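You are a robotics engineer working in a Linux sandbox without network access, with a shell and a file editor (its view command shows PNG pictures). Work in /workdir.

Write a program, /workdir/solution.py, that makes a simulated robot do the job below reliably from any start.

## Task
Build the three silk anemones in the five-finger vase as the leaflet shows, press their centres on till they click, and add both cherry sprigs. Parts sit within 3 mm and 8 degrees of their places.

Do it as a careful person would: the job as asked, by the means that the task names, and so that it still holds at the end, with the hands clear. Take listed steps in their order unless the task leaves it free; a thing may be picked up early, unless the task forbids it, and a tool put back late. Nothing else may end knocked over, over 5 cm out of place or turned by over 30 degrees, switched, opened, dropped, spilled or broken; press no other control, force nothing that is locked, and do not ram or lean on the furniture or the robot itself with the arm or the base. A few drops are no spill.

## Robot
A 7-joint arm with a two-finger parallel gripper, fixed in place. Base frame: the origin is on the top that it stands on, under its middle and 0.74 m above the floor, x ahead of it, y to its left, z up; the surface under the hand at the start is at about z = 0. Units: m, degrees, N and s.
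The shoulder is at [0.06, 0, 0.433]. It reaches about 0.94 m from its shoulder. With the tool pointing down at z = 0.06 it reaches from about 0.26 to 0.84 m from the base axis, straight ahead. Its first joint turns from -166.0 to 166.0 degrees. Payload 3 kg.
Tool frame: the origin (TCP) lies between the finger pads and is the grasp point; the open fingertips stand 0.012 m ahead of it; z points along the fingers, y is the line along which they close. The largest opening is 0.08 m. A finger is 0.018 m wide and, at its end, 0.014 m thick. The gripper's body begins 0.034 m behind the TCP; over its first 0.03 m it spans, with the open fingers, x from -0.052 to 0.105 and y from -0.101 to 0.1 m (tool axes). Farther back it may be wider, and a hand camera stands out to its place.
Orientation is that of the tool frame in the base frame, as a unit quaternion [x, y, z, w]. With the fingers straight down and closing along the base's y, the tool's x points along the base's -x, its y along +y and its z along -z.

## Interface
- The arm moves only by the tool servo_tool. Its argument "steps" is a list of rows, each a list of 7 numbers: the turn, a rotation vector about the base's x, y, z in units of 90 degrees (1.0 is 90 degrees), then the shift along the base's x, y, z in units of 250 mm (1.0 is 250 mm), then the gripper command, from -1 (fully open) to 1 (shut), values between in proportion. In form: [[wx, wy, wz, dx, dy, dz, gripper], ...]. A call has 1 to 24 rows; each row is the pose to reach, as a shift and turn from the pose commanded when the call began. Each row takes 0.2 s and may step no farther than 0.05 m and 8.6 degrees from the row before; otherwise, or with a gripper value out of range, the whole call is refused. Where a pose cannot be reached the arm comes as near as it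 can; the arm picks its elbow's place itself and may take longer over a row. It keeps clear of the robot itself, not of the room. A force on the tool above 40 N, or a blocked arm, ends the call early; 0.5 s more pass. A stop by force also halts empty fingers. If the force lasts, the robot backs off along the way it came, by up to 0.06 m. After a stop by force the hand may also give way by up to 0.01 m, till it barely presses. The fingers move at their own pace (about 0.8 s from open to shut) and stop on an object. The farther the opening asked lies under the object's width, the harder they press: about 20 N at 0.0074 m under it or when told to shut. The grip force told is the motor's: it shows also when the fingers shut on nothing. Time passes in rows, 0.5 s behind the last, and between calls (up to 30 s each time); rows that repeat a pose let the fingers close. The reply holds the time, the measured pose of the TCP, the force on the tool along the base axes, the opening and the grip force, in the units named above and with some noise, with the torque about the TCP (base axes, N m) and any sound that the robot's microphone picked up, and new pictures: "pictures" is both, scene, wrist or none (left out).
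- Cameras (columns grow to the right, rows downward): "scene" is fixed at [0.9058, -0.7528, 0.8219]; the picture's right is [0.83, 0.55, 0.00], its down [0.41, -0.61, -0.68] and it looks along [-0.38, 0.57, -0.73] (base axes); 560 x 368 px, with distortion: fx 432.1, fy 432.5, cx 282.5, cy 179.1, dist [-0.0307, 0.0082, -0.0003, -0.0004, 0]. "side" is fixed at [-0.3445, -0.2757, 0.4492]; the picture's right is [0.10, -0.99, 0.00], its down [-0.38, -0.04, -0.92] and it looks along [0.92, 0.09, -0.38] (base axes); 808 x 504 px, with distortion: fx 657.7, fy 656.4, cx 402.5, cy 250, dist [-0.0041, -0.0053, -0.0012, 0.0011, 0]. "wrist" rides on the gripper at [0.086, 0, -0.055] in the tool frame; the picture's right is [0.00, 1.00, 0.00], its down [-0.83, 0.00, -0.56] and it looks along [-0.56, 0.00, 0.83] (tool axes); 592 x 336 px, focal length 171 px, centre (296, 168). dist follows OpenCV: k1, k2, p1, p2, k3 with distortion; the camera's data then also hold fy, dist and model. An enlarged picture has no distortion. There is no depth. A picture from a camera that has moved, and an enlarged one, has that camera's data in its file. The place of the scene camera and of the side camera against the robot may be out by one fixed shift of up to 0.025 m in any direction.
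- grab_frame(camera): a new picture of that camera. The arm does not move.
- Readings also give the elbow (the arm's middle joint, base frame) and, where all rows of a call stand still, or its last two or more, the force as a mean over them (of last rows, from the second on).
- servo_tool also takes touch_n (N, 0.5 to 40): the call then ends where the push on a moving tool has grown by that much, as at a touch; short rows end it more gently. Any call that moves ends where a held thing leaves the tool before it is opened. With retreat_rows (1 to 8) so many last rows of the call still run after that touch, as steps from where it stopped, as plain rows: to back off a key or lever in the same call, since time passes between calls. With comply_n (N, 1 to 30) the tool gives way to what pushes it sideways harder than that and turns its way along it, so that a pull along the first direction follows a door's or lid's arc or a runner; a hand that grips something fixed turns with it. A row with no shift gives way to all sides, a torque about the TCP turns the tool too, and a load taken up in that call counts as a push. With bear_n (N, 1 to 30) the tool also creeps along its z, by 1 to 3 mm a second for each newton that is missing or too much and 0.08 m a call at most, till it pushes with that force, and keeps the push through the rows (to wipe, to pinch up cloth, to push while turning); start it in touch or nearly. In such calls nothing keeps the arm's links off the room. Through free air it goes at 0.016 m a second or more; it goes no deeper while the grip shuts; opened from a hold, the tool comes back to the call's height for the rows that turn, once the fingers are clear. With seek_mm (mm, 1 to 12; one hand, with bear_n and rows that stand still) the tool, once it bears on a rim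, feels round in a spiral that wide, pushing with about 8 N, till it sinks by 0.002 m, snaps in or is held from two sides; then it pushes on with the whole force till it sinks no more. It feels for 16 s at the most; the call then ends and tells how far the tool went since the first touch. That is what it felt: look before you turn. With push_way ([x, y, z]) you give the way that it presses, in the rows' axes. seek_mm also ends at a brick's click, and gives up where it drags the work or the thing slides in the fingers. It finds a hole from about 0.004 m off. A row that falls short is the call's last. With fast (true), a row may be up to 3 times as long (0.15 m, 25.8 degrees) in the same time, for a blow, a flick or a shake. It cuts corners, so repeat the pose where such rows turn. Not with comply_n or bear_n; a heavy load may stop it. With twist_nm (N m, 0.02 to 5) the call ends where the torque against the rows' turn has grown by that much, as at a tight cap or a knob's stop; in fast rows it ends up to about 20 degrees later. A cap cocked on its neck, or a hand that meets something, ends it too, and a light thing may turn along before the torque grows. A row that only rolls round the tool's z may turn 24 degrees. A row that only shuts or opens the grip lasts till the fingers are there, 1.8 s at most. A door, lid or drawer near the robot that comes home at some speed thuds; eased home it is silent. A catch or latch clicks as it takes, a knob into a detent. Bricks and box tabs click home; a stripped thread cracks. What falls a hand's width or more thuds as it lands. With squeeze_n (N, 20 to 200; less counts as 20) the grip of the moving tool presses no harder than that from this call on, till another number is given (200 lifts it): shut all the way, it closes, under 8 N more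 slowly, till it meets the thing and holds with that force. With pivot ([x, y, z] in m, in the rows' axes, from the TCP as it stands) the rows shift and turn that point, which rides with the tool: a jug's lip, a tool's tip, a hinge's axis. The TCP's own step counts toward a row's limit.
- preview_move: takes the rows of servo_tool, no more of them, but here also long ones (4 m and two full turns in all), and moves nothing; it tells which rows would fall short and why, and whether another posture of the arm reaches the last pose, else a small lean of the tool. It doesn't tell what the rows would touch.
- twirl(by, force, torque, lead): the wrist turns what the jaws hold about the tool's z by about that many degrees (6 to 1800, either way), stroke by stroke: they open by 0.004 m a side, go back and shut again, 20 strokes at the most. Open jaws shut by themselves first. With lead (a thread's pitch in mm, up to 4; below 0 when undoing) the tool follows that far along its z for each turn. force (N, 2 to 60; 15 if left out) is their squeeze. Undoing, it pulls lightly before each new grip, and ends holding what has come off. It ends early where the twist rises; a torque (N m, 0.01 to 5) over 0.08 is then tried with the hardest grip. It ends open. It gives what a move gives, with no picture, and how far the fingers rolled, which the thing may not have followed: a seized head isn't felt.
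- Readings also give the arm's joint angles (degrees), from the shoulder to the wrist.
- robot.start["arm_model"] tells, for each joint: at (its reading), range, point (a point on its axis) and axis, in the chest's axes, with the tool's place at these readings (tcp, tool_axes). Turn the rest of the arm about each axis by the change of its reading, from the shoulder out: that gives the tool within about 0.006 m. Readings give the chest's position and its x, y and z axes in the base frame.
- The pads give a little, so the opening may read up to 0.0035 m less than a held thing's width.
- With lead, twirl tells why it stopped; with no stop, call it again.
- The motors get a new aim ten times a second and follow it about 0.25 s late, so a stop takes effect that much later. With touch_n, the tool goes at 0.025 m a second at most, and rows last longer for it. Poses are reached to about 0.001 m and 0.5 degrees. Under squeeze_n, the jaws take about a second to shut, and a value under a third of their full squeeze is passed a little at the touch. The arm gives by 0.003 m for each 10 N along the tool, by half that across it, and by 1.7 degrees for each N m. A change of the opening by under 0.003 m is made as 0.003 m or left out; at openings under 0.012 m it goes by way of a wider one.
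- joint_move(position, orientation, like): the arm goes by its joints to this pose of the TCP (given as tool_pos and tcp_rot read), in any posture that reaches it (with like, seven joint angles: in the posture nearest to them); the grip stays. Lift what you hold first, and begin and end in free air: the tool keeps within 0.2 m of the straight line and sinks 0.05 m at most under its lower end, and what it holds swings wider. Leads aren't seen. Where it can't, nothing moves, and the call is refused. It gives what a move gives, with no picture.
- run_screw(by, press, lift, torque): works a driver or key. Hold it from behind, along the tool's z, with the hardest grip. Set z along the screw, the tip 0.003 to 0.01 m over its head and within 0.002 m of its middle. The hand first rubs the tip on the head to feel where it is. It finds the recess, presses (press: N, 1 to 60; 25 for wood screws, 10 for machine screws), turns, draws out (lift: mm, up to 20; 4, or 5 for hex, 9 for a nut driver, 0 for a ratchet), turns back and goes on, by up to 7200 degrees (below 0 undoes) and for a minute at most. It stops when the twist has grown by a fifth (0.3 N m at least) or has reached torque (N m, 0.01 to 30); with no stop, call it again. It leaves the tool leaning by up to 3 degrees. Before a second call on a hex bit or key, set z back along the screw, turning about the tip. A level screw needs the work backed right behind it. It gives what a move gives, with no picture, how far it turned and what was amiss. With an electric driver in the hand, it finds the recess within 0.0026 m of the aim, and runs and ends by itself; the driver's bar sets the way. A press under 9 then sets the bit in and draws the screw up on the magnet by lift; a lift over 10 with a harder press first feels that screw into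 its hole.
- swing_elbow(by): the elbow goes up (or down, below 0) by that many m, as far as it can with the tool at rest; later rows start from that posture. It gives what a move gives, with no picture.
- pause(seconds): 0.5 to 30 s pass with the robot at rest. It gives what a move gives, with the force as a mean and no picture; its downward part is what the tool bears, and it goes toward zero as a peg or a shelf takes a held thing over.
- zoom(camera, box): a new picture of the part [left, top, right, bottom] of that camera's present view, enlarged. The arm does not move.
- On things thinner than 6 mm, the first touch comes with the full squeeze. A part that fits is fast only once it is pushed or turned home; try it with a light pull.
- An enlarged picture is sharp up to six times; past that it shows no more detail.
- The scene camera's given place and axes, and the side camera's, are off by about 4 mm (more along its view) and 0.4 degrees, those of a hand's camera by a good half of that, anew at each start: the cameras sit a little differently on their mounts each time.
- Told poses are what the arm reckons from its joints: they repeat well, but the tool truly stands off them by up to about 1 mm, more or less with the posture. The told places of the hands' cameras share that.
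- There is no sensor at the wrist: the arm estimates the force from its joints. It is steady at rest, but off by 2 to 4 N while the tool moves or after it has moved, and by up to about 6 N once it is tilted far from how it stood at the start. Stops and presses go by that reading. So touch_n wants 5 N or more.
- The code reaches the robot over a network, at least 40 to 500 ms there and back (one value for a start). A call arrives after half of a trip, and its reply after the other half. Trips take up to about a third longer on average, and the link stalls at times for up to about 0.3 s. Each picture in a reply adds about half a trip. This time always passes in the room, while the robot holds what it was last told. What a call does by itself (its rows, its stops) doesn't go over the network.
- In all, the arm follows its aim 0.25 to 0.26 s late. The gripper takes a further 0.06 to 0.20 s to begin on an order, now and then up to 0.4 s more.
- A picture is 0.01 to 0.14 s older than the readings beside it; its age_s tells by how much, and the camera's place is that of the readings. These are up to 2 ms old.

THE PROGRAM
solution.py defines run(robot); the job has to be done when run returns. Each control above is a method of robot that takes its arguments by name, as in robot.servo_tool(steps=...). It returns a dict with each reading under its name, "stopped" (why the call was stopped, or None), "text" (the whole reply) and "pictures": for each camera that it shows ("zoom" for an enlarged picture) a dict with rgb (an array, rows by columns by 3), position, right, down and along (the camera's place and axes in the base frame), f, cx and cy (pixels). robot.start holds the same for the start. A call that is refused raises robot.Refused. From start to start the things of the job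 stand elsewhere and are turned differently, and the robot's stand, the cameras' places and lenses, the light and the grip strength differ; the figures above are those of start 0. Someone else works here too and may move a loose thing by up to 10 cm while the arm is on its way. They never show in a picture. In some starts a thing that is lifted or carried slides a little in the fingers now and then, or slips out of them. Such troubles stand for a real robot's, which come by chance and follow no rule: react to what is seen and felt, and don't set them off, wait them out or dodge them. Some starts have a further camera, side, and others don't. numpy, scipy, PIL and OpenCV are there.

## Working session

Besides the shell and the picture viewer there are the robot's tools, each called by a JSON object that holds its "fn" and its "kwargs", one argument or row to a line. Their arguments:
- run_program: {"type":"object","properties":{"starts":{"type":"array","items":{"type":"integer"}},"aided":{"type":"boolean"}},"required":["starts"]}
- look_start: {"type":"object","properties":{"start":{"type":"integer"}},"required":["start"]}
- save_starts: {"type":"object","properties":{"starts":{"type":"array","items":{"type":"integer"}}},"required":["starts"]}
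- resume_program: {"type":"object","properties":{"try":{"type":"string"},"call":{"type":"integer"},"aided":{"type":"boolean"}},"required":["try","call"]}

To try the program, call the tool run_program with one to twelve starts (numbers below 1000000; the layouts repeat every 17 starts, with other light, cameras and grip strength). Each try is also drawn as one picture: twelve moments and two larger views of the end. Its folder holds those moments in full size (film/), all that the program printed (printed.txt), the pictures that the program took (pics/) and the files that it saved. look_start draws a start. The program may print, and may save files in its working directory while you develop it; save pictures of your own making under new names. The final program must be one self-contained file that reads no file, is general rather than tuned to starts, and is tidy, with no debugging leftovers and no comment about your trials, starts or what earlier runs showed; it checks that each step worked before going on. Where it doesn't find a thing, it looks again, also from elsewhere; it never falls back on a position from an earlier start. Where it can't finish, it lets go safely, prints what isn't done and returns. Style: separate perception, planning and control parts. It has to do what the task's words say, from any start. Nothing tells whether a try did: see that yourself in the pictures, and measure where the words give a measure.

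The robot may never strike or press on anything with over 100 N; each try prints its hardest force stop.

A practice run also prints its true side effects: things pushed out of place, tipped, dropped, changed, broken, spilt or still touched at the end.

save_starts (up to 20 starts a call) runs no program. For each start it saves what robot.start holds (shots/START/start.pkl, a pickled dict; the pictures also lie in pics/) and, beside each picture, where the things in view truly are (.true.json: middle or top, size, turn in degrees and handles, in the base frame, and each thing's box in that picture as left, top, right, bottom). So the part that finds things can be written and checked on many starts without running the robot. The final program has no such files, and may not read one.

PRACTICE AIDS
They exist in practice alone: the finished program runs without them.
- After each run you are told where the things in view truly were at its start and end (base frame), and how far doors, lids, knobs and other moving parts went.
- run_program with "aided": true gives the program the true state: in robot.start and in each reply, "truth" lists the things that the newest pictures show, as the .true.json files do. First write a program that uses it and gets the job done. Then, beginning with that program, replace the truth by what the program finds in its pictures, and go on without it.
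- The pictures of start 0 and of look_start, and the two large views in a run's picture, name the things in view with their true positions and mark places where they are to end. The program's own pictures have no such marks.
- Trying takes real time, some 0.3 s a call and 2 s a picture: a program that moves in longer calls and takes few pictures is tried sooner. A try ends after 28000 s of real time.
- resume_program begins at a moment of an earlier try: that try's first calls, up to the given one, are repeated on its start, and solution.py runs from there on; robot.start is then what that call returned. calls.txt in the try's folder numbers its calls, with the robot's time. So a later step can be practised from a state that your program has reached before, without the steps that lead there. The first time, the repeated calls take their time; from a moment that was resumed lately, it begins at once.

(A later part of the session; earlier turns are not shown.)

```bash
cd /workdir && cat dev/src/34_plans.py dev/src/40_control.py
```

```text
# ======================================================================================
# Planning: views, grasps and placings
# ======================================================================================

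YAWS = np.radians(np.arange(0.0, 360.0, 10.0))
HOVER = 0.045


@dataclass
class Plan:
    """A pose in free air with its posture, and the pose that the hand goes on to from there."""
    cost: float
    q: np.ndarray
    ready: Pose
    work: Pose


@dataclass
class Grasp:
    """Where a part will lie in tool axes, and the tool's rotations that take it so."""
    held: Spot
    turns: np.ndarray


def pose_holding(held, target, near):
    """The tool's pose that puts a spot given in tool axes on the target, turned least from near."""
    axis = near @ held.axis
    R = turn(unit(np.cross(axis, target.axis)) * np.radians(angle_between(axis, target.axis))) @ near
    return Pose(target.foot - R @ held.foot, R)


def up_in_tool(pitch):
    return UP @ tool_rotation(0.0, pitch)


def pitch_of(held):
    """The tool's pitch at which the held part stands upright."""
    return np.degrees(np.arctan2(-held.axis[0], -held.axis[2]))


def pad_point(pitch, height):
    """The middle of the pads' stretch that lies this high over their lowest corner, in tool axes."""
    pad = sheet(np.array([-0.009, 0, -0.009]), [0.018, 0, 0], [0, 0, 0.021], 0.0005)
    above = pad @ up_in_tool(pitch)
    return pad[np.abs(above - above.min() - height) < 0.0004].mean(0)


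def grasps_of(part):
    """The ways to take a part that stands upright, lies on its side or is upside down."""
    kind, spot = part.kind, part.spot
    if spot.axis[2] > 0.5:
        return [Grasp(Spot(-up_in_tool(pitch) * (kind.hold + 0.012 * np.cos(np.radians(pitch))
                                                 + 0.009 * abs(np.sin(np.radians(pitch)))), up_in_tool(pitch)),
                      tool_rotation(YAWS, pitch, spot.axis)) for pitch in (0, -10, 10, -20, 20, -30, -40, -48)]
    if spot.axis[2] < -0.5:
        ways = [(pitch, tool_rotation(YAWS, pitch, -spot.axis)) for pitch in (-45, -35, 0)]
    else:
        yaw = np.arctan2(spot.axis[1], spot.axis[0])
        ways = [(pitch, tool_rotation([yaw + side], pitch)) for pitch in (-45, -30, -15, 0, 20) for side in (0, np.pi)]
    height = np.clip(spot.at(kind.waist)[2] - 0.001, 0.002, 0.009)
    return [Grasp(Spot(pad_point(pitch, height) - spot.axis @ turns[0] * kind.waist, spot.axis @ turns[0]), turns)
            for pitch, turns in ways]


def release_pitch(kind, held):
    """The tool's pitch for leaving a part on the table: a rod lying, the rest so that they end upright."""
    pitch = pitch_of(held)
    if kind in RODS:
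        return np.clip(pitch - np.copysign(90, pitch), -45, 25)
    return 45 if pitch > 55 else np.clip(pitch, -45, 25)


def open_width(kind):
    return min(0.08, max(0.024, kind.widths[1] + 0.012))


def load_boxes(kind, held):
    """Boxes in tool axes round a held part."""
    boxes = []
    for low, high in sliding_window_view(np.linspace(0, kind.height, int(kind.height / 0.03) + 2), 2):
        radius = kind.radius_at(np.linspace(low, high, 9)).max()
        points = np.vstack([circle(held.at(height), held.axis, radius, 12) for height in (low, high)])
        boxes.append((points.min(0), points.max(0)))
    return np.array(boxes)


def crowding(gap, roomy):
    return np.maximum(0, 1 - gap / roomy) ** 2


class Planner:
    """Chooses among the ways to hold the hand: in reach, clear of things, with a free view."""

    def __init__(self, kinematics, mount):
        self.kin, self.mount = kinematics, mount

    def _best(self, space, ready, work, costs, opening, near):
        best = None
        for i in np.argsort(costs):
            if not np.isfinite(costs[i]) or (best and costs[i] >= best.cost - 0.05):
                break
            poses = [Pose(pose.p[i], pose.R[i]) for pose in (ready, work) if pose]
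            posture = space.posture(poses, opening, near)
            if posture and (best is None or costs[i] + posture[0] < best.cost):
                best = Plan(costs[i] + posture[0], posture[1], poses[0], poses[-1])
        return best

    def _sight(self, space, poses, target):
        return space.sight_gap(poses.p + poses.R @ self.mount.p, target)

    def overhead(self, space, under, target, outward, near):
        """The camera high over a place, or as near it as the arm reaches well, aimed at the target
        with the picture's long side along outward."""
        rel = (under - self.kin.shoulder) * [1, 1, 0]
        aside = rel - outward * (rel @ outward)
        rel = aside + outward * max(rel @ outward, np.sqrt(max(0.3 ** 2 - aside @ aside, 0)))
        under = self.kin.shoulder * [1, 1, 0] + unit(rel) * min(np.linalg.norm(rel), 0.6)
        yaw = np.arctan2(outward[1], outward[0]) + np.radians([90, -90, 90, -90])
        eyes = under + np.outer([0.47, 0.47, 0.52, 0.52], UP)
        sight = target - eyes
        R = tool_rotation(yaw, np.degrees(np.arctan2(np.sum(sight * heading(yaw), 1), -sight[:, 2])) - 20)
        poses = Pose(eyes - R @ self.mount.p, R)
        return self._best(space, poses, None, np.where(space.hand_gap(poses, 0.08) > 0.02, 0.0, np.inf), 0.08, near)

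    def view(self, space, target, distance, yaws, slants, aheads, near, opening=0.08, costs=0.0):
        """A pose that shows the target from one of these yaws and slants (degrees from upright),
        with the line of sight one of these angles ahead of the tool's axis."""
        yaw, slant, ahead = (a.ravel() for a in np.meshgrid(yaws, slants, aheads, indexing="ij"))
        costs = np.repeat(np.broadcast_to(costs, len(yaws)), len(slants) * len(aheads))
        R = tool_rotation(yaw, slant - ahead)
        eyes = target + distance * (UP * np.cos(np.radians(slant))[:, None]
                                    - heading(yaw) * np.sin(np.radians(slant))[:, None])
        poses = Pose(eyes - R @ self.mount.p, R)
        gaps = space.hand_gap(poses, opening)
        first = eyes + 0.8 * (target - eyes)
        sight = np.array([space.sight_gap(eye[None], end)[0] for eye, end in zip(eyes, first)])
        costs = costs + 0.01 * (np.abs(slant - slants[0]) + np.abs(ahead - aheads[0])) + 2 * crowding(sight, 0.02)
        return self._best(space, poses, None, np.where(gaps > 0.02, costs, np.inf), opening, near)

    def grasp(self, space, part, grasp, near):
        """The hand over the part and round it; the space holds everything but the part."""
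        kind, spot, R = part.kind, part.spot, grasp.turns
        work = Pose(spot.foot - R @ grasp.held.foot, R)
        back = np.broadcast_to(spot.axis, work.p.shape) if part.sunk else unit(UP - R[:, :, 2])
        ready, opening = work.shifted(back * HOVER), open_width(kind)
        gaps = np.min([space.hand_gap(work.shifted(back * HOVER * share), opening, low_pads=True)
                       for share in (0, 0.5, 1)], 0)
        seen = spot.at(0.05 if kind is SPRIG else kind.height - 0.006) + UP * 0.004
        costs = 3 * crowding(gaps, 0.02) + sum(2 * crowding(self._sight(space, poses, seen), 0.012)
                                               for poses in (ready, work))
        return self._best(space, ready, work, np.where(gaps > 0.003, costs, np.inf), opening, near)

    def _waiting(self, kind, held):
        """Where the entry lies in tool axes while the part waits, so that the camera looks down on it
        past the part."""
        eye = self.mount.p - held.foot
        height = eye @ held.axis
        out = np.linalg.norm(eye - height * held.axis)
        wait = max(0.018 if kind in RODS else 0.025, 0.75 * out - height)
        aside = 0.0
        for above, radius in ((0, 0.008),) if kind in RODS else kind.outline:
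            share = (above + wait) / (height + wait)
            if share < 0.8:
                aside = max(aside, (radius + 0.007 - out * share) / (1 - share))
        return held.foot - held.axis * wait + unit(eye - height * held.axis) * aside, wait

    def placing(self, space, kind, held, entry, depths, near, avoid=None, squeeze=0.0):
        """The held part near an entry (a pin's tip or a tube's mouth), and as deep as it may go.

        Depths are those of its foot under the entry: the least at which it may be let go, and where
        it sits home. The fingers may come closer to things than they should by squeeze.
        """
        R = frame_about(entry.axis) @ turn(YAWS[:, None] * UP) @ frame_about(held.axis).T
        level, (waiting, wait) = Pose(entry.foot - R @ held.foot, R), self._waiting(kind, held)
        ready, width, load = Pose(entry.foot - R @ waiting, R), open_width(kind), load_boxes(kind, held)
        gaps = np.min([space.hand_gap(poses, width, load) for poses in (ready, level.shifted(entry.axis * wait))]
                      + [space.hand_gap(level.shifted(-entry.axis * deep), width) + squeeze
                         for deep in (-wait / 2, depths[0])], 0)
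        depth, goes = np.full(len(YAWS), depths[0]), gaps > 0.001
        for deeper in np.linspace(*depths, 5)[1:]:
            goes &= space.hand_gap(level.shifted(-entry.axis * deeper), width) > 0.005
            depth[goes] = deeper
        costs = (3 * crowding(gaps, 0.015) + (depths[1] - depth) * 20
                 + 3 * crowding(self._sight(space, ready, entry.at(0.004)), 0.008))
        if avoid is not None:
            costs += 3 * (R[:, :, 0] @ avoid[:, 0] > 0.6)
        work = level.shifted(-entry.axis * depth[:, None])
        return self._best(space, ready, work, np.where(gaps > 0.001, costs, np.inf), width, near)

    def pressing(self, space, top, near):
        """The shut fingertips over a top, and on it."""
        for pitch in (0, -10, 10, -20, -30):
            R = tool_rotation(YAWS, pitch, top.axis)
            work = Pose(top.at(-0.009) + R[:, :, 2] * -0.021, R)
            ready = work.shifted(top.axis * 0.04)
            gaps = np.minimum(space.hand_gap(ready, 0.0), space.hand_gap(work, 0.0))
            costs = 3 * crowding(gaps, 0.015) + 3 * crowding(self._sight(space, ready, top.at(0.004)), 0.008)
            plan = self._best(space, ready, work, np.where(gaps > 0.002, costs, np.inf), 0.0, near)
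            if plan:
                return plan
        return None

    def setting_down(self, space, table, kind, held, near):
        """The held part over a free place well inside the table, and as low there as the hand goes."""
        pitch, here = release_pitch(kind, held), self.kin.forward(near).p
        up, load = up_in_tool(pitch), load_boxes(kind, held)
        lowest = min((circle(held.at(height), held.axis, radius) @ up).min() for height, radius in kind.outline)
        height = max(0.001 - lowest, 0.002 - (hand_boxes(0.0)[:, CORNERS, np.arange(3)] @ up).min())
        places = table.grid(0.03).points().reshape(-1, 3)
        reach = np.linalg.norm((places - self.kin.shoulder)[:, :2], axis=1)
        free = (cdist(places, space.spheres[:, :3]) - space.spheres[:, 3]).min(1)
        costs = (4 * crowding(free, 0.13) + 6 * crowding(table.room(places), 0.22) + ((reach - 0.52) / 0.2) ** 2
                 + np.linalg.norm(places - here, axis=1))
        R = tool_rotation(YAWS, pitch)
        for place in places[np.argsort(costs)[:12]]:
            work = Pose(np.tile(place + UP * height, (len(YAWS), 1)), R)
            gaps = space.hand_gap(work.shifted(UP * 0.015), open_width(kind), load)
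            plan = self._best(space, work.shifted(UP * HOVER), work,
                              np.where(gaps > 0.012, crowding(gaps, 0.02), np.inf), open_width(kind), near)
            if plan:
                return plan
        return None

# ======================================================================================
# Control
# ======================================================================================

class Arm:
    """The robot's controls in metres and poses, with the pose it was last told kept track of."""

    FULL_OPENING = 0.08

    def __init__(self, robot):
        self.robot = robot
        self.heard = ""
        self._read(robot.start)
        self.aim = self.pose
        self.asked = min(self.opening, self.FULL_OPENING)
        self.camera_error = np.zeros(6)
        self.lens = Picture(robot.start["pictures"]["wrist"])
        self.mount = Pose(self.pose.to_tool(self.lens.eye), self.pose.R.T @ self.lens.R)

    def _read(self, reply):
        self.pose = Pose(np.array(reply["tool_pos"], float), Rotation.from_quat(reply["tcp_rot"]).as_matrix())
        self.q = np.radians(reply["joint angles"])
        self.opening = reply["grip_width"]
        self.force = np.array(reply["contact_force"], float)
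        self.text = reply["text"]
        self.heard += self.text

    def _servo(self, rows, end, **options):
        """Send the rows; True if all of them ran."""
        reply = self.robot.servo_tool(steps=[[float(x) for x in row] for row in rows], **options)
        self._read(reply)
        cut_short = bool(reply["stopped"]) or "out of reach" in self.text
        give = 0.003 + 0.0004 * np.linalg.norm(self.force)
        if cut_short or np.linalg.norm(self.pose.p - end.p) > give:
            self.aim = self.pose
            return False
        self.aim = end
        return True

    def _rows(self, target, step):
        shift, spin = target.p - self.aim.p, rotvec_of(target.R @ self.aim.R.T)
        count = max(1, int(np.ceil(max(np.linalg.norm(shift) / step, np.degrees(np.linalg.norm(spin)) / 6))))
        grip = float(np.clip(1 - 2 * self.asked / self.FULL_OPENING, -1, 1))
        shares = np.arange(1, count + 1) / count
        return [[*(spin * s / (np.pi / 2)), *(shift * s / 0.25), grip] for s in shares], shift, spin

    def line(self, target, step=0.02, rest=1, **options):
        """Straight move; False if a touch, a force or the arm's reach ended it early."""
        while True:
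            rows, shift, spin = self._rows(target, step)
            if len(rows) + rest <= 24:
                return self._servo(rows + rows[-1:] * rest, target, **options)
            share = min(20, len(rows) - 1) / len(rows)
            end = Pose(self.aim.p + shift * share, turn(spin * share) @ self.aim.R)
            if not self._servo(rows[:min(20, len(rows) - 1)], end, **options):
                return False

    def settle(self, target, within=0.0003, tries=3):
        """Go to the target and take out what the joints' friction leaves over."""
        if not self.line(target):
            return False
        for _ in range(tries):
            miss = target.p - self.pose.p
            if np.linalg.norm(miss) < within * 1.5:
                break
            if not self.line(self.aim.shifted(miss * 0.8)):
                return False
        return True

    def can_reach(self, target):
        rows, _, _ = self._rows(target, 0.02)
        return "fall short" not in self.robot.preview_move(
            steps=[[float(x) for x in row] for row in rows[-24:]])["text"]

    def grip(self, opening, **options):
        self.asked = opening
        self.line(self.aim, rest=2, **options)

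    def joint_move(self, pose, q):
        """Whether the arm arrived; None if it refused to go."""
        try:
            reply = self.robot.joint_move(position=[float(x) for x in pose.p],
                                          orientation=[float(x) for x in Rotation.from_matrix(pose.R).as_quat()],
                                          like=[float(x) for x in np.degrees(q)])
        except self.robot.Refused:
            return None
        self._read(reply)
        arrived = not reply["stopped"] and np.linalg.norm(self.pose.p - pose.p) < 0.004
        self.aim = pose if arrived else self.pose
        return arrived

    def _pixels(self, points):
        self.lens.told = Pose(self.pose.to_base(self.mount.p), self.pose.R @ self.mount.R)
        return np.clip(self.lens.correct(self.camera_error).project(points), 0, self.lens.size)

    def _zoom(self, middle, factor):
        half = self.lens.size / factor / 2
        middle = np.clip(middle, half, self.lens.size - half)
        reply = self.robot.zoom(camera="wrist", box=[float(x) for x in (*(middle - half), *(middle + half))])
        return Picture(reply["pictures"]["zoom"], self.camera_error, self.pose, self.opening)

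    def look(self, points):
        """A picture of the hand's camera, enlarged so far as these points stay in it."""
        uv = self._pixels(points)
        factor = (self.lens.size / np.maximum(np.ptp(uv, axis=0), 1)).min()
        return self._zoom((uv.min(0) + uv.max(0)) / 2, np.clip(factor, 1.05, 6.0))

    def look_ahead(self, target):
        """All that the hand's camera sees short of the fingers, round the target."""
        return self._zoom([self._pixels(target)[0], 0.0], 1.56)

    def look_from_afar(self):
        """Pictures of the cameras that are fixed in the room."""
        names = [name for name in self.robot.start["pictures"] if name != "wrist"]
        return [Picture(self.robot.grab_frame(camera=name)["pictures"][name]) for name in names]
```

```bash
cd /workdir && cat dev/src/50_task.py; cat dev/dbg.py
```

```text
# ======================================================================================
# The job
# ======================================================================================

class Trouble(Exception):
    """A step didn't work out."""


class Missing(Trouble):
    """A part isn't where it was thought to be; it may lie near this place."""

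    def __init__(self, part, near):
        super().__init__(f"the {part} isn't where it was")
        self.part, self.near = part, near


class VaseMoved(Trouble):
    """The vase doesn't show where it was."""


FLOWERS = {0: "red", 4: "blue", 2: "white"}    # tube and colour; the tall middle one is dressed last
STEPS = ([(2, LONG_STEM, None), (0, SHORT_STEM, None), (4, SHORT_STEM, None)]
         + [(tube, kind, colour if kind in RINGS else None)
            for kind in (CALYX, LARGE_RING, SMALL_RING, CENTRE) for tube, colour in FLOWERS.items()]
         + [(1, SPRIG, None), (3, SPRIG, None)])
PITCHES = (0, -10, 10, -20, 20, -30, -40, -50)
SURE = 0.42                                    # the share of a shape's edges that a picture has to bear out


class Job:
    def __init__(self, robot):
        self.arm, self.kin = Arm(robot), Kinematics(robot.start)
        self.planner = Planner(self.kin, self.arm.mount)
        self.scene = Scene(find_table([Picture(data) for data in robot.start["pictures"].values()]))
        self.part = self.held = None     # what the fingers hold, and its spot in tool axes

    # ---- moving ----

    def space(self, without=()):
        return Space(self.kin, self.scene.spheres(without), self.scene.walls())

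    def check_hold(self):
        if self.part is not None and self.arm.opening < self.part.kind.widths[0]:
            part, self.part, self.held = self.part, None, None
            raise Missing(part, self.arm.pose.p * [1, 1, 0])

    def travel(self, plan, space=None):
        arm = self.arm
        load = None if self.part is None else load_boxes(self.part.kind, self.held)
        way = find_way(space or self.space(), arm.opening, load, arm.q, plan.q)
        if way is None:
            raise Trouble("no free way for the arm")
        for q in way:
            self.hop(q)

    def hop(self, q, splits=3):
        """One straight move of the joints; in halves where the arm won't take it whole."""
        arm, pose = self.arm, self.kin.forward(q)
        arrived = arm.joint_move(pose, q)
        if arrived is None and splits:
            self.hop((arm.q + q) / 2, splits - 1)
            return self.hop(q, splits - 1)
        if arrived is None:
            arrived = arm.line(pose)
        self.check_hold()
        if not arrived:
            raise Trouble("the arm was stopped on its way")

    # ---- looking round ----

    def overview(self):
        """Pictures of the whole table from high above."""
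        table, arm, pictures = self.scene.table, self.arm, []
        if self.scene.leaflet is None:
            walls = [(table.place(0.0, side * table.half[1]), -side * table.across) for side in (1, -1)]
            walls = [wall for wall in walls if Space(self.kin, robot_stand(), [wall]).gap(arm.q[None], 0.08)[0] > 0]
            lid = sheet(table.place(*-table.half) + UP * 0.2, table.along * 2 * table.half[0],
                        table.across * 2 * table.half[1], 0.08)
            lid = lid[np.linalg.norm((lid - self.kin.shoulder)[:, :2], axis=1) > 0.2]
            space = Space(self.kin, np.vstack([robot_stand(), balls(lid, 0.06)]), walls)
        else:
            space = self.space()
        outward = np.sign(table.along @ (table.middle - self.kin.shoulder))
        for place in np.array([(0, 1), (1, 1), (1, -1), (0, -1), (-1, -1), (-1, 1)]) * outward:
            target = table.place(*(place * table.half * [0.6, 0.5]))
            plan = self.planner.overhead(space, table.place(*(place * table.half * [0.5, 0.3])), target,
                                         table.along * outward, arm.q)
            if plan:
                self.travel(plan, space)
                pictures.append(arm.look_ahead(target))
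        return pictures

    def look_round(self):
        scene = self.scene
        pictures = self.overview()
        scene.table = find_table(pictures)
        scene.leaflet, scene.vase = find_leaflet(pictures, scene.table), find_vase(pictures, scene.table)
        scene.rack = rack = find_rack(pictures, scene.table, scene.vase)
        scene.loose = [Part(LONG_STEM, "green", rack.hole(index)) for index in range(5)]
        self.calibrate()
        for picture in pictures:
            picture.correct(self.arm.camera_error)
        scene.leaflet = find_leaflet(pictures, scene.table)
        scene.rack = find_rack(pictures, scene.table, scene.vase)
        loose = find_loose(pictures, scene.table, scene.spheres())
        scene.loose = self.look_at_rack() + loose

    def look_again(self):
        scene = self.scene
        pictures = self.overview()
        vase = find_vase(pictures, scene.table)
        if vase is not None and np.linalg.norm(vase.middle - scene.vase.middle) > 0.008:
            scene.move_vase(vase)
        scene.loose = [part for part in scene.loose if part.sunk]
        scene.loose += find_loose(pictures, scene.table, scene.spheres())

    def search(self, near):
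        """Look at the table round a place from two sides, and note what lies there."""
        arm, scene, pictures, yaws = self.arm, self.scene, [], YAWS[::3]
        for _ in range(2):
            plan = self.planner.view(self.space(), near, 0.33, yaws, [10, 20, 30], [40, 30], arm.q)
            if plan:
                self.travel(plan)
                pictures.append(arm.look_ahead(near))
                yaws = yaws[heading(yaws) @ plan.ready.R[:, 0] > -0.1]
        fixed = scene.spheres([part for part in scene.loose if not part.sunk])
        for part in find_loose(pictures, scene.table, fixed):
            if all(np.linalg.norm(part.spot.foot - other.spot.foot) > 0.02 for other in scene.loose):
                scene.loose.append(part)

    def calibrate(self):
        """Find the vase's exact place, and how the hand's camera sits, from several sides."""
        arm, vase, space, pictures = self.arm, self.scene.vase, self.space(), []
        target = vase.mouth(2).foot
        for side in range(4):
            spread = np.radians([0, -15, 15, -30, 30])
            plan = self.planner.view(space, target, 0.15, vase.yaw + np.pi / 4 + side * np.pi / 2 + spread,
                                     [35, 25, 15], [35, 25], arm.q, costs=np.abs(spread))
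            if plan:
                self.travel(plan, space)
                pictures.append(arm.look(vase.spheres()[-70:, :3]))
        vase, fit = fit_vase(vase, pictures, 0.012, np.array([0.003] * 3 + [0.3] * 3))
        arm.camera_error = fit.camera_error
        self.scene.vase = vase

    def look_at_rack(self):
        rack, arm, space = self.scene.rack, self.arm, self.space()
        spread = np.radians([0, -20, 20, -40, 40])
        yaws = np.concatenate([rack.yaw + side * np.pi / 2 + spread for side in (1, -1)])
        plan = self.planner.view(space, rack.place([0, 0, 0.08]), 0.27, yaws, [40, 30], [30, 20, 40], arm.q,
                                 costs=np.tile(np.abs(spread), 2))
        self.travel(plan, space)
        picture = arm.look(rack.place([(s, 0, z) for s in (-0.11, 0.11) for z in (0.0, 0.17)]))
        return find_racked([picture], rack)

    # ---- picking up ----

    def look_at(self, kind, spot, margin, low=0.0):
        return self.arm.look(np.vstack([circle(spot.at(height), spot.axis, kind.radius + margin, 8)
                                        for height in (low - margin / 2, kind.height + margin / 2)]))

    def measure(self, part, radius):
        """Look at a part that stands on the table or in the rack."""
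        picture = self.look_at(part.kind, part.spot, radius, part.sunk)
        lean = 1.5 if part.sunk else 0.0
        spot, fit = fit_part(part, [picture], Pose(part.spot.at(part.sunk), np.eye(3)),
                             [radius / 2, radius / 2, 0.0002, lean, lean, 0], radius, self.scene.spheres([part]))
        if fit.support < SURE:
            raise Missing(part, part.spot.foot * [1, 1, 0])
        part.spot = spot

    def pick(self, part, plan):
        arm, kind = self.arm, part.kind
        arm.grip(open_width(kind))
        self.travel(plan)
        self.measure(part, 0.012)
        held = held_spot(kind, plan.pitch)
        back = plan.ready.p - plan.work.p
        grasp = pose_holding(held, part.spot, plan.work.R)
        arm.line(grasp.shifted(back * 0.6), rest=0)
        try:
            if not arm.line(grasp, touch_n=8):
                raise Missing(part, part.spot.foot * [1, 1, 0])
            self.measure(part, 0.004)
            arm.settle(pose_holding(held, part.spot, plan.work.R))
            arm.grip(0.0)
            if not kind.widths[0] < arm.opening < kind.widths[1]:
                arm.grip(open_width(kind))
                raise Missing(part, part.spot.foot * [1, 1, 0])
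            self.part, self.held = part, part.spot.in_tool(arm.pose)
            self.scene.loose.remove(part)
        finally:
            arm.line(arm.aim.shifted(back), step=0.01)
        self.check_hold()

    # ---- putting in place ----

    def entry(self, tube):
        stack = self.scene.stacks[tube]
        if not stack:
            return self.scene.vase.mouth(tube)
        return Spot(stack[0].spot.at(stack[0].kind.height), stack[0].spot.axis)

    def depths(self, tube, kind):
        """How far under the entry the part's foot waits, may be let go, and sits home."""
        entry = self.entry(tube)
        home = (entry.foot - self.scene.seat(tube, kind).foot) @ entry.axis
        return (-0.018, 0.012, home) if kind in RODS else (-0.025, 0.0038 if kind is CENTRE else 0.006, home)

    def plan_placing(self, tube, kind, held, avoid=None):
        return self.planner.placing(self.space(self.scene.stacks[tube][:1]), kind, held, self.entry(tube),
                                    self.depths(tube, kind), self.arm.q, avoid)

    def measure_held(self):
        """Look at the held part; how far it has moved in the fingers."""
        part, pose, before = self.part, self.arm.pose, self.held
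        part.spot, part.sunk = self.held.in_base(pose), 0.0
        part.spot, fit = fit_held(part, self.look_at(part.kind, part.spot, 0.008))
        if fit.support < SURE:
            raise Trouble(f"the {part} doesn't sit well in the fingers")
        self.held = part.spot.in_tool(pose)
        return np.linalg.norm(self.held.foot - before.foot) + 0.03 * np.linalg.norm(self.held.axis - before.axis)

    def measure_entry(self, tube):
        scene, stack, entry = self.scene, self.scene.stacks[tube], self.entry(tube)
        blockers = scene.spheres(stack + [scene.vase])
        if self.part is not None:
            blockers = np.vstack([blockers, self.part.spheres()])
        if stack:
            picture = self.arm.look(np.vstack([circle(entry.at(z), entry.axis, 0.018, 8) for z in (0.004, -0.035)]))
            spot, fit = fit_pin(stack, [picture], 0.005, blockers)
        else:
            picture = self.arm.look(circle(entry.foot, entry.axis, 0.025, 8))
            spot, fit = fit_mouth(entry, [picture], 0.005, blockers)
        if fit.support < 0.3:
            raise VaseMoved("the vase isn't where it was")
        if not stack:
            return spot
        scene.move_stack(tube, fit.move)
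        return self.entry(tube)

    def bring(self, tube, avoid):
        """Carry the held part over its place; the depth that it may go to from there."""
        for _ in range(4):
            plan = self.plan_placing(tube, self.part.kind, self.held, avoid)
            if plan is None:
                raise Trouble(f"no way to put the {self.part} in place")
            entry = self.entry(tube)
            depth = (entry.foot - plan.work.to_base(self.held.foot)) @ entry.axis
            self.travel(plan)
            if self.measure_held() < 0.004:
                return depth
        raise Trouble(f"the {self.part} keeps sliding in the fingers")

    def insert(self, tube, depth):
        """Lower the held part into the tube or onto the pin; whether it went far enough."""
        arm, part, entry = self.arm, self.part, self.measure_entry(tube)
        wait, least, _ = self.depths(tube, part.kind)
        level = pose_holding(self.held, entry, arm.pose.R)
        arm.settle(level.shifted(entry.axis * 0.003))
        self.check_hold()
        level = arm.aim.shifted(-entry.axis * 0.003)
        for _ in range(2):
            arm.line(level.shifted(-entry.axis * depth), step=0.004, touch_n=8)
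            reached = (entry.foot - arm.pose.to_base(self.held.foot)) @ entry.axis
            if not least < reached < depth - 0.003:
                break
        self.check_hold()
        _log("DEPTH", part, tube, round(reached * 1000, 1), round(depth * 1000, 1))
        part.spot = self.held.in_base(arm.pose)
        spot, fit = fit_held(part, self.look_at(part.kind, part.spot, 0.008))
        _log("INHAND", (spot.foot - part.spot.foot) * 1000, angle_between(spot.axis, part.spot.axis).round(1), round(fit.support, 2))
        if reached > least - 0.0015:
            return True
        arm.line(level.shifted(-entry.axis * wait))
        self.check_hold()
        return False

    def place(self, tube):
        arm, part, scene, avoid = self.arm, self.part, self.scene, None
        for _ in range(4):
            if self.insert(tube, self.bring(tube, avoid)):
                break
            avoid = arm.pose.R
        else:
            raise Trouble(f"the {part} doesn't go on")
        axis, stack = self.entry(tube).axis, scene.stacks[tube]
        arm.grip(open_width(part.kind))
        self.part = self.held = None
        part.spot, part.sunk = scene.seat(tube, part.kind), 0.0 if stack else Vase.DEPTH + 0.001
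        stack.append(part)
        arm.line(arm.aim.shifted(axis * 0.045), step=0.015)
        picture = self.look_at(part.kind, part.spot, 0.01, part.sunk)
        if part.kind in RODS:
            spot, fit = fit_part(part, [picture], Pose(part.spot.at(part.sunk), frame_about(axis)),
                                 [0.0005, 0.0005, 0.005, 1, 1, 0], 0.008, scene.spheres(stack + [scene.vase]))
        else:
            spot, fit = fit_on_pin(part, stack[0], [picture])
        _log("SEAT", part, round((spot.foot - part.spot.foot) @ axis * 1000, 2), angle_between(spot.axis, axis).round(1), round(fit.support, 2))
        if part.kind is CENTRE:
            self.press(tube)

    def press(self, tube):
        arm, centre = self.arm, self.scene.stacks[tube][-1]
        arm.grip(0.0)
        tips = Spot(np.array([0, 0, 0.012]), -UP)
        top = pose_holding(tips, Spot(centre.spot.at(CENTRE.height), centre.spot.axis), arm.pose.R)
        arm.settle(top.shifted(centre.spot.axis * 0.008))
        arm.heard = ""
        for force in (12, 16, 20, 25):
            arm.line(top.shifted(-centre.spot.axis * 0.012), step=0.003, touch_n=force)
            _log("PRESS", force, ((arm.pose.p - top.p) @ centre.spot.axis * 1000).round(2))
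            if "snap" in arm.heard or "click" in arm.heard:
                break
        arm.line(top.shifted(centre.spot.axis * 0.04))
        spot, fit = fit_on_pin(centre, self.scene.stacks[tube][0], [self.look_at(CENTRE, centre.spot, 0.01)])
        _log("SEAT pressed", round((spot.foot - centre.spot.foot) @ centre.spot.axis * 1000, 2))

    def choose(self, tube, kind, parts):
        """The part and grasp that serve best for both taking and placing."""
        best = (np.inf, None, None)
        for pitch in PITCHES:
            cost = abs(pitch) * (0.1 if kind in STEMS else 0.05)
            placing = cost < best[0] and self.plan_placing(tube, kind, held_spot(kind, pitch))
            for part in parts if placing and cost + placing.cost < best[0] else ():
                plan = self.planner.grasp(self.space([part]), part, pitch, self.arm.q)
                if plan and cost + placing.cost + plan.cost < best[0]:
                    best = (cost + placing.cost + plan.cost, part, plan)
        return best[1:]

    def take(self, tube, kind, colour):
        def parts():
            return [part for part in self.scene.loose if part.kind is kind and colour in (None, part.colour)]
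        if not parts():
            self.look_again()
        part, plan = self.choose(tube, kind, parts())
        if plan is None:
            raise Trouble(f"no way to take the {kind.name}" if parts() else f"no {kind.name} is to be seen")
        self.pick(part, plan)

    def do_step(self, tube, kind, colour):
        for _ in range(4):
            try:
                if self.part is None:
                    self.take(tube, kind, colour)
                return self.place(tube)
            except Missing as missing:
                if missing.part in self.scene.loose:
                    self.scene.loose.remove(missing.part)
                self.search(missing.near)
            except VaseMoved:
                self.look_again()
            except Trouble:
                if self.part is not None:
                    raise
        _log("GAVE UP", tube, kind.name)
        return False

    def run(self):
        self.look_round()
        failed = set()
        for step in STEPS:
            if step[0] not in failed and self.do_step(*step) is False:
                failed.add(step[0])
        self.arm.line(self.arm.aim.shifted(UP * 0.03))
        _log("END", failed)


def run(robot):
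    Job(robot).run()


# ---------------- development hooks ----------------
import pickle as _pk, time as _t, traceback as _tb, re as _re, sys as _sys
np.set_printoptions(precision=2, suppress=True, linewidth=200)
_N = {'pic': 0, 'call': -1, 'job': None}
_LOG = open('log.txt', 'w')
def _log(*a): print(f"[{_N['call']}]", *a, file=_LOG, flush=True)
_zoom0 = Arm._zoom
def _zoom1(self, *a):
    p = _zoom0(self, *a); _N['pic'] += 1; _N['call'] += 1; p.n = _N['pic']
    d = dict(p.data); d['rgb'] = cv2.imencode('.png', np.asarray(d['rgb']))[1]
    _pk.dump((d, p.tool.p, p.tool.R, p.opening, p.error), open(f"p{p.n:03d}.pkl", 'wb'))
    return p
Arm._zoom = _zoom1
_read0 = Arm._read
def _read1(self, r):
    _read0(self, r); _N['call'] += 1; _N['truth'] = r.get('truth') or _N.get('truth')
    t = r['text']
    t = _re.sub('the force on the tool changed by as much.*', 'TOUCH', t)
    rest = [l for l in t.split('\n') if not _re.match(r'(stops so far|joints allow|mean force|clock|tool_pos|tcp_rot|contact_force|moment|grip_width|gripper_force|joint angles|elbow|chest)', l) and l.strip()]
    if rest and _N['call'] > 0: _log('   ~', ' | '.join(rest)[:260], 'F', self.force)
Arm._read = _read1
_run0 = Fit.run
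def _run1(self, radius):
    _run0(self, radius)
    who = _sys._getframe(1).f_code.co_name + '<' + _sys._getframe(2).f_code.co_name
    x = self.x * self.spread
    _log('  fit', who, [getattr(p, 'n', 0) for p in self.pictures], 'sup %.2f vis %.2f' % (self.support, self.visible), x[:3] * 1e3, np.degrees(x[3:6]), *((x[6:9] * 1e3, np.degrees(x[9:])) if self.spread[6:].any() else ()))
    for p in self.pictures:
        im = p.rgb.copy()
        for e in self._edges(p):
            for u, v in p.project(e.points): cv2.circle(im, (int(u), int(v)), 0, (255, 0, 255) if e.rough else (255, 255, 0), -1)
        cv2.putText(im, f"{getattr(p, 'n', 0)} {who} {self.support:.2f}", (4, 328), 0, 0.5, (255, 255, 0), 1)
        cv2.imwrite(f"f{getattr(p, 'n', 0):03d}.png", im[:, :, ::-1])
    return self
Fit.run = _run1
def _wrap(name, before=None, after=None):
    f = getattr(Job, name, None)
    if f is None: return
    def g(self, *a, **k):
        if before: _log(name, before(self, *a, **k))
        try: r = f(self, *a, **k)
        except Trouble as e:
            if not getattr(e, 'seen', 0): _log('!!', name, type(e).__name__, e); e.seen = 1
            raise
        if after: _log(name, '->', after(self, r))
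        return r
    setattr(Job, name, g)
def _state(self, *a):
    _pk.dump(_dump(self), open(f"state{_N['call']:04d}.pkl", 'wb'))
    return f"{a[0]} {a[1].name} {a[2]} cpu {_t.process_time():.0f}"
def _dump(j):
    s = j.scene
    P = lambda p: (p.kind.name, p.colour, p.spot.foot, p.spot.axis, p.sunk)
    return dict(table=vars(s.table), **{k: getattr(s, k) and (getattr(s, k).middle, getattr(s, k).yaw) for k in ('vase', 'rack', 'leaflet')},
                loose=[P(p) for p in s.loose], stacks=[[P(p) for p in st] for st in s.stacks], err=j.arm.camera_error, q=j.arm.q)
_wrap('do_step', _state)
_wrap('look_round', None, lambda j, r: '; '.join(f"{p} {p.spot.foot[:2]*1e3}" for p in j.scene.loose) + f" vase {j.scene.vase}")
_wrap('pick', lambda j, p, plan, *a: f"{p} {p.spot.foot*1e3} pitch {plan.pitch} cost {plan.cost:.2f} q {np.degrees(plan.q).round()}", lambda j, r: j.held and f"w {j.arm.opening*1e3:.1f} held {j.held.foot*1e3} {j.held.axis}")
_wrap('measure_held', None, lambda j, r: f"w {j.arm.opening*1e3:.1f} held {j.held.foot*1e3} {j.held.axis} q {np.degrees(j.arm.q).round()}")
for _n in ('place', 'press', 'travel', 'take', 'check_hold', 'bring', 'insert'): _wrap(_n)
_loose = lambda j, r: '; '.join(f"{p} {(p.spot.foot[:2]*1e3).round()}" + ('' if p.spot.axis[2] > 0.9 else f" ax {p.spot.axis.round(1)}") for p in j.scene.loose)
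_wrap('search', lambda j, near, *a: near, _loose); _wrap('look_again', None, _loose)
_runjob = run
class _Proxy:
    def __init__(s, r): s.r = r
    def __getattr__(s, n):
        f = getattr(s.r, n)
        if n in ('start', 'Refused'): return f
        def g(**k):
            try: out = f(**k)
            except s.r.Refused as e:
                _log('REFUSED', n, str(e)[:60], np.round(k.get('like', 0))); raise
            if n in ('grab_frame', 'preview_move'): _N['call'] += 1
            if n == 'joint_move':
                d = np.array(out['joint angles']) - k['like']
                if np.abs(d[[1, 3, 5]]).max() > 8 or np.abs(d).max() > 30: _log('   posture off', np.round(k['like']), np.round(d))
            return out
        return g
def run(robot):
    try: _runjob(_Proxy(robot))
    except Exception: _log(_tb.format_exc()[-1500:]); print('EXC', _tb.format_exc()[-60:])
```

```bash
cd /workdir && cat dev/src/20_pictures.py dev/src/22_survey.py
```

```text
# ======================================================================================
# Perception: pictures and colours
# ======================================================================================

# For each colour, the margins by which the tones a and b lie inside its bounds.
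COLOURS = {
    "table": lambda a, b: [(a - 0.075) / 0.05, (b + 0.24) / 0.08, (0.16 - b) / 0.1, (a + b + 0.05) / 0.07],
    "red": lambda a, b: [(-0.5 - a) / 0.3, (b + 0.38) / 0.1, (0.2 - b) / 0.08],
    "blue": lambda a, b: [(b - 0.24) / 0.16, (a + 0.08) / 0.1],
    "green": lambda a, b: [(-0.25 - b) / 0.12, (a - 0.06) / 0.08],
    "pink": lambda a, b: [(-0.2 - a) / 0.15, (b - 0.04) / 0.08],
    "wood": lambda a, b: [(-0.04 - a) / 0.08, (-0.3 - b) / 0.1],
    "plain": lambda a, b: [(0.075 - a) / 0.05, (a + 0.3) / 0.08, (b + 0.38) / 0.08, (0.26 - b) / 0.08],
}


class Picture:
    """A picture with its camera. Pixel coordinates have the first pixel's middle at (0.5, 0.5)."""

    def __init__(self, data, error=None, tool=None, opening=None):
        self.data, self.tool, self.opening = data, tool, opening
        self.rgb = np.asarray(data["rgb"])
        self.size = np.array(self.rgb.shape[1::-1], float)
        self.focal = np.array([data["f"], data.get("fy", data["f"])], float)
        self.centre = np.array([data["cx"], data["cy"]], float)
        self.dist = data.get("dist")
        self._colours = {}
        u, _, v = np.linalg.svd(np.stack([data["right"], data["down"], data["along"]], 1))
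        self.told = Pose(np.array(data["position"], float), u @ v)
        self.correct(np.zeros(6) if error is None else error)

    def correct(self, error):
        """Apply the camera's mounting error: a shift and a turn in its own axes."""
        self.error, self.eye, self.R = error, self.told.to_base(error[:3]), self.told.R @ turn(error[3:])
        return self

    def project(self, points):
        local = (np.asarray(points) - self.eye) @ self.R
        xy = local[..., :2] / np.maximum(local[..., 2:], 1e-4)
        if self.dist is not None:
            k1, k2, p1, p2, k3 = self.dist
            x, y = np.moveaxis(np.clip(xy, -1.6, 1.6), -1, 0)
            r2 = x * x + y * y
            xy = xy * (1 + r2 * (k1 + r2 * (k2 + r2 * k3)))[..., None] + np.stack(
                [2 * p1 * x * y + p2 * (r2 + 2 * x * x), p1 * (r2 + 2 * y * y) + 2 * p2 * x * y], -1)
        return self.centre + self.focal * xy

    def rays(self, uv):
        xy = (np.asarray(uv) - self.centre) / self.focal
        return unit(np.concatenate([xy, np.ones_like(xy[..., :1])], -1) @ self.R.T)

    def on_plane(self, uv, point, normal=UP):
        rays = self.rays(uv)
        return self.eye + rays * (((point - self.eye) @ normal) / (rays @ normal))[..., None]

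    def inside(self, uv, border=1.0):
        return np.all((uv > border) & (uv < self.size - border), -1)

    def scale(self, point):
        """Pixels for a metre at this point."""
        return self.focal[0] / max((point - self.eye) @ self.R[:, 2], 1e-3)

    def sample(self, image, uv):
        """Values of an image of this picture's size at many places."""
        flat = np.clip(np.reshape(uv, (-1, 2)) - 0.5, -9, 9000).astype(np.float32)
        count, width = len(flat), 512
        flat = np.resize(flat, (-(-max(count, 1) // width), width, 2))
        values = cv2.remap(image, flat, None, cv2.INTER_LINEAR, borderMode=cv2.BORDER_REPLICATE)
        return values.reshape((-1,) + image.shape[2:])[:count].reshape(np.shape(uv)[:-1] + image.shape[2:])

    def behind_hand(self, points, grow=0.0006):
        """Which points the robot's own fingers or hand cover in this picture."""
        hidden = np.zeros(np.shape(points)[:-1], bool)
        if self.tool is None:
            return hidden
        eye = self.tool.to_tool(self.eye)
        way = self.tool.to_tool(points) - eye
        way = np.where(np.abs(way) < 1e-9, 1e-9, way)
        for low, high in hand_boxes(self.opening)[:7]:
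            a, b = (low - grow - eye) / way, (high + grow - eye) / way
            enter, leave = np.minimum(a, b).max(-1), np.maximum(a, b).min(-1)
            hidden |= (enter < leave) & (enter > 0) & (enter < 1)
        return hidden

    @cached_property
    def smooth(self):
        return cv2.GaussianBlur(self.rgb.astype(np.float32), (0, 0), 0.7)

    @cached_property
    def tones(self):
        """Log of green over red, of blue over green and of the brightest channel; the table's
        teal, where enough of it shows, takes out the camera's colour cast."""
        logs = np.log(self.smooth + 4)
        a, b = logs[..., 1] - logs[..., 0], logs[..., 2] - logs[..., 1]
        teal = (a > 0.05) & (b > -0.22) & (b < 0.14) & (a + b > -0.04)
        if teal.mean() > 0.04:
            a = a - np.clip(np.median(a[teal]) - 0.22, -0.07, 0.07)
            b = b - np.clip(np.median(b[teal]) + 0.05, -0.05, 0.05)
        return np.dstack([a, b, logs.max(2)]).astype(np.float32)

    def colour(self, name):
        """1 where the picture clearly has this colour, 0 where it clearly has not."""
        if name not in self._colours:
            margins = COLOURS[name](self.tones[..., 0], self.tones[..., 1])
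            self._colours[name] = np.clip(0.5 + np.minimum.reduce(margins) / 2, 0, 1).astype(np.float32)
        return self._colours[name]

    def colour_at(self, name, points, unseen=np.nan):
        uv = self.project(points)
        return np.where(self.inside(uv), self.sample(self.colour(name), uv), unseen)


@dataclass
class Grid:
    """Square cells over the table's plane; rows run along y and columns along x."""
    low: np.ndarray
    high: np.ndarray
    cell: float

    def points(self, height=0.0):
        x, y = np.meshgrid(*(np.arange(a, b, self.cell) for a, b in zip(self.low, self.high)))
        return np.dstack([x, y, np.full_like(x, height)])

    def place(self, column_row):
        xy = self.low + np.asarray(column_row) * self.cell
        return np.concatenate([xy, np.zeros_like(xy[..., :1])], -1)

    def index(self, points):
        return (np.asarray(points)[..., :2] - self.low) / self.cell


@dataclass
class Table:
    middle: np.ndarray
    along: np.ndarray
    half: np.ndarray

    @property
    def across(self):
        return np.cross(UP, self.along)

    def place(self, along, across):
        return self.middle + np.multiply.outer(along, self.along) + np.multiply.outer(across, self.across)

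    def local(self, points):
        return (points - self.middle) @ np.stack([self.along, self.across], 1)

    def room(self, points):
        """Distance from the nearest edge, below 0 off the table."""
        return (self.half - np.abs(self.local(points))).min(-1)

    def grid(self, cell):
        corners = self.place(self.half[0] * np.array([1, 1, -1, -1]), self.half[1] * np.array([1, -1, 1, -1]))
        return Grid(corners[:, :2].min(0), corners[:, :2].max(0), cell)


def find_table(pictures):
    """The rectangle round the largest patch of the table's colour in the plane z = 0."""
    grid = Grid(np.array([-1.0, -1.4]), np.array([1.6, 1.4]), 0.005)
    points = grid.points()
    seen = np.zeros(points.shape[:2], bool)
    for picture in pictures:
        seen |= picture.colour_at("table", points, 0.0) > 0.8
    labels, count = ndimage.label(ndimage.binary_opening(seen, iterations=2))
    if count == 0:
        return None
    sizes = np.bincount(labels.ravel())[1:]
    cells = np.argwhere(np.isin(labels, 1 + np.flatnonzero(sizes > 0.2 * sizes.max())))[:, ::-1]
    hull = grid.place(cv2.convexHull(cells.astype(np.int32))[:, 0].astype(float))
    outline = grid.place(cv2.approxPolyDP(cv2.convexHull(cells.astype(np.int32)), 2.5, True)[:, 0].astype(float))
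    edges = np.roll(outline, -1, 0) - outline
    along = unit(edges[np.linalg.norm(edges, axis=1).argmax()])
    local = hull @ np.stack([along, np.cross(UP, along)], 1)
    middle, half = (local.max(0) + local.min(0)) / 2, np.ptp(local, axis=0) / 2
    table = Table(middle[0] * along + middle[1] * np.cross(UP, along), along, half)
    return table if half[0] >= half[1] else Table(table.middle, table.across, half[::-1])


# ======================================================================================
# Perception: finding the things in pictures from above
# ======================================================================================

def solid_share(pictures, points, colours):
    """Above 0 where no picture shows bare table, by the share of them that show these colours."""
    bare = np.array([picture.colour_at("table", points) for picture in pictures])
    share = np.array([sum(picture.colour_at(name, points) for name in colours) for picture in pictures])
    views = np.isfinite(bare).sum(0)
    return (1 - np.nan_to_num(bare).max(0)) * np.minimum(np.nansum(share, 0) / np.maximum(views, 1) * 1.5, 1)


def patch(low, high, weight):
    """Points that fill a rectangle, with weights that sum to the given one."""
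    points = sheet(np.array([*low, 0.0]), [high[0] - low[0], 0, 0], [0, high[1] - low[1], 0], 0.004)
    return balls(points, weight / len(points))


def bar_pattern(length, width, squareness):
    """Weighted points that score 1 on a lone bar of this size."""
    points = patch((-length / 2 - 0.016, -width / 2 - 0.016), (length / 2 + 0.016, width / 2 + 0.016), 1)[:, :3]

    def within(grow):
        return np.sum(np.abs(points[:, :2] / [length / 2 + grow, width / 2 + grow]) ** squareness, 1) < 1
    inner, band = within(0), within(0.016) & ~within(0)
    return balls(points, inner / inner.sum() - band / band.sum())[inner | band]


def match_pattern(evidence, grid, pattern, yaws):
    """Where the weighted points score most on the map: (score, middle, yaw)."""
    evidence = evidence.astype(np.float32)
    reach = int(np.linalg.norm(pattern[:, :2], axis=1).max() / grid.cell) + 2
    best = (-np.inf, None, None)
    for yaw in yaws:
        cells = np.rint(Fixture(np.zeros(3), yaw).place(pattern[:, :3])[:, :2] / grid.cell).astype(int) + reach
        kernel = np.zeros((2 * reach + 1,) * 2, np.float32)
        np.add.at(kernel, (cells[:, 1], cells[:, 0]), pattern[:, 3])
        _, score, _, cell = cv2.minMaxLoc(cv2.filter2D(evidence, -1, kernel, borderType=cv2.BORDER_CONSTANT))
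        best = max(best, (score, grid.place(np.array(cell, float)), yaw), key=lambda found: found[0])
    smooth = cv2.GaussianBlur(evidence, (0, 0), 1.0)

    def loss(x):
        cells = grid.index(Fixture(best[1] + [x[0], x[1], 0], best[2] + 10 * x[2]).place(pattern[:, :3]))
        return -ndimage.map_coordinates(smooth, cells.T[::-1], order=1) @ pattern[:, 3]
    x = minimize(loss, np.zeros(3), method="Nelder-Mead",
                 options={"initial_simplex": np.eye(4, 3) * 0.003, "xatol": 2e-4, "fatol": 1e-3}).x
    return best[0], best[1] + [x[0], x[1], 0], best[2] + 10 * x[2]


def find_vase(pictures, table):
    grid = table.grid(0.004)
    points = grid.points(0.03)
    evidence = solid_share(pictures, points, ["plain"]) * (table.room(points) > 0)
    score, middle, yaw = match_pattern(evidence, grid, bar_pattern(*Vase.SIZE, 2.8), np.radians(range(0, 180, 4)))
    return Vase(middle, yaw) if score > 0.5 else None


def find_rack(pictures, table, vase):
    grid = table.grid(0.004)
    points = grid.points(Rack.HEIGHT - 0.004)
    evidence = solid_share(pictures, points, ["wood", "green", "pink"]) * (table.room(points) > 0.01)
    if vase is not None:
        evidence *= np.any(np.abs(vase.local(points)[..., :2]) > np.multiply(Vase.SIZE, 0.45), -1)
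    score, middle, yaw = match_pattern(evidence, grid, bar_pattern(*Rack.SIZE, 12), np.radians(range(0, 180, 3)))
    return Rack(middle, yaw) if score > 0.45 else None


def find_leaflet(pictures, table):
    grid = table.grid(0.005)
    points = grid.points(0.002)
    evidence = solid_share(pictures, points, ["plain"]) * (table.room(points) > 0)
    evidence *= box_gaps(np.array([STAND]) + [[-0.04], [0.04]], points + UP * 0.08) > 0
    evidence -= np.max([picture.colour_at("table", points, 0.0) for picture in pictures], 0)
    half = Leaflet.WIDTH / 2
    pattern = np.vstack([patch((-half, 0.002), (half, 0.15), 0.5), patch((-half, 0.002), (half, 0.016), 0.5),
                         patch((-half, -0.02), (half, -0.002), -0.7),
                         patch((-half - 0.03, -0.01), (-half - 0.002, 0.06), -0.15),
                         patch((half + 0.002, -0.01), (half + 0.03, 0.06), -0.15)])
    score, middle, yaw = match_pattern(evidence, grid, pattern, np.radians(range(0, 360, 3)))
    return Leaflet(middle, yaw) if score > 1.2 else None


def rod_evidence(pictures, spot, colour, low, high):
    """How surely the colour runs along the spot's axis between two heights, in each picture."""
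    shares = []
    for picture in pictures:
        points = spot.at(np.linspace(low, high, 8))
        side = unit(np.cross(spot.axis, points[0] - picture.eye))
        values = picture.colour_at(colour, points[:, None] + np.linspace(-0.005, 0.005, 7)[:, None] * side)
        if np.isfinite(values).all() and angle_between(picture.eye - points[0], spot.axis) > 12:
            shares.append(values.max(1).mean())
    return float(np.percentile(shares, 30)) if shares else 0.0


def find_racked(pictures, rack):
    """The stems and sprigs that stand in the rack."""
    holes = [rack.hole(index) for index in range(len(Rack.HOLES))]
    pink, green, tall = (np.array([rod_evidence(pictures, hole, *test) for hole in holes])
                         for test in (("pink", 0.082, 0.108), ("green", 0.05, 0.1), ("green", 0.118, 0.14)))
    sprigs = [i for i in np.argsort(green - pink)[:2] if pink[i] > 0.45]
    stems = [i for i in np.argsort(-tall) if i not in sprigs and green[i] > 0.4][:3]
    kinds = {i: LONG_STEM if i == stems[0] and tall[i] > 0.4 else SHORT_STEM for i in stems}
    return [Part(kinds.get(i, SPRIG), "green" if i in kinds else "pink", holes[i], Rack.HEIGHT - Rack.FLOOR)
            for i in stems + sprigs]


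@dataclass
class Blob:
    """A patch of one colour with table round it, measured on the table."""
    colour: str
    middle: np.ndarray
    length: float
    width: float
    slant: float


def blobs_in(picture, table, blockers):
    masks = {name: picture.colour(name) > 0.5 for name in ("red", "blue", "green")}
    hubs = ndimage.binary_dilation(ndimage.binary_fill_holes(masks["red"] | masks["blue"] | masks["green"]))
    masks["plain"] = (picture.colour("plain") > 0.5) & ~hubs
    found = []
    for colour, mask in masks.items():
        mask = ndimage.binary_opening(mask, np.ones((2, 2))).astype(np.uint8)
        for contour in cv2.findContours(mask, cv2.RETR_EXTERNAL, cv2.CHAIN_APPROX_NONE)[0]:
            uv = contour[:, 0] + 0.5
            if len(uv) < 10 or not picture.inside(uv, 2).all() or np.any(picture.rays(uv)[:, 2] > -0.4):
                continue
            outline = picture.on_plane(uv, UP * (0.014 if colour in ("red", "blue") else 0.011))
            (x, y), sides, _ = cv2.minAreaRect((outline[:, :2] * 1000).astype(np.float32))
            middle = np.array([x / 1000, y / 1000, 0.0])
            width, length = np.sort(sides) / 1000 + 1 / picture.scale(middle)
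            if table.room(middle) < 0 or not 0.009 < width <= length < 0.085:
                continue
            if hidden_by(blockers, picture.eye, outline[::3]).mean() > 0.45 or picture.behind_hand(outline).any():
                continue
            around = outline + unit((outline - middle) * [1, 1, 0]) * 0.007
            if np.mean(picture.colour_at("table", around, 0.0) > 0.3) < 0.5:
                continue
            if colour == "plain":
                inner = picture.sample(picture.tones, (uv + uv.mean(0)) / 2)[:, 2]
                outer = picture.sample(picture.tones, picture.project(around))[:, 2]
                darker = np.median(outer) - np.median(inner)
                name = "dark" if darker > (0.1 if length < 0.035 else 0.6) else "white"
            else:
                name = colour
            found.append(Blob(name, middle, length, width, angle_between(picture.eye - middle, UP)))
    return found


def kind_of(blob):
    size = blob.width if blob.slant > 25 else (blob.width + blob.length) / 2
    if blob.length > 1.7 * blob.width + 0.006:
        return None
    if blob.colour == "dark":
        return CENTRE if 0.01 < size < 0.027 else None
    if blob.colour == "green":
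        return CALYX if 0.018 < size < 0.036 else None
    return None if size < 0.033 else SMALL_RING if size < 0.0515 else LARGE_RING


def find_loose(pictures, table, blockers):
    """The small parts that lie on the table, the best seen first."""
    groups = []
    for blob in sorted((blob for picture in pictures for blob in blobs_in(picture, table, blockers) if kind_of(blob)),
                       key=lambda blob: blob.slant):
        group = next((group for group in groups if group[0].colour == blob.colour
                      and np.linalg.norm(group[0].middle - blob.middle) < 0.016), None)
        group.append(blob) if group else groups.append([blob])
    parts = []
    for group in sorted(groups, key=len, reverse=True):
        weights = np.array([np.cos(np.radians(blob.slant)) ** 6 for blob in group])
        middle = weights @ [blob.middle for blob in group] / weights.sum()
        bare = [picture.colour_at("table", circle(middle + UP * 0.008, UP, 0.004, 8)).mean() > 0.8
                for picture in pictures]
        kinds = [kind_of(blob) for blob in group]
        kind = max(kinds, key=lambda kind: weights[[other is kind for other in kinds]].sum())
        if sum(bare) < len(group):
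            parts.append(Part(kind, group[0].colour, Spot(middle, UP)))
    return parts
```

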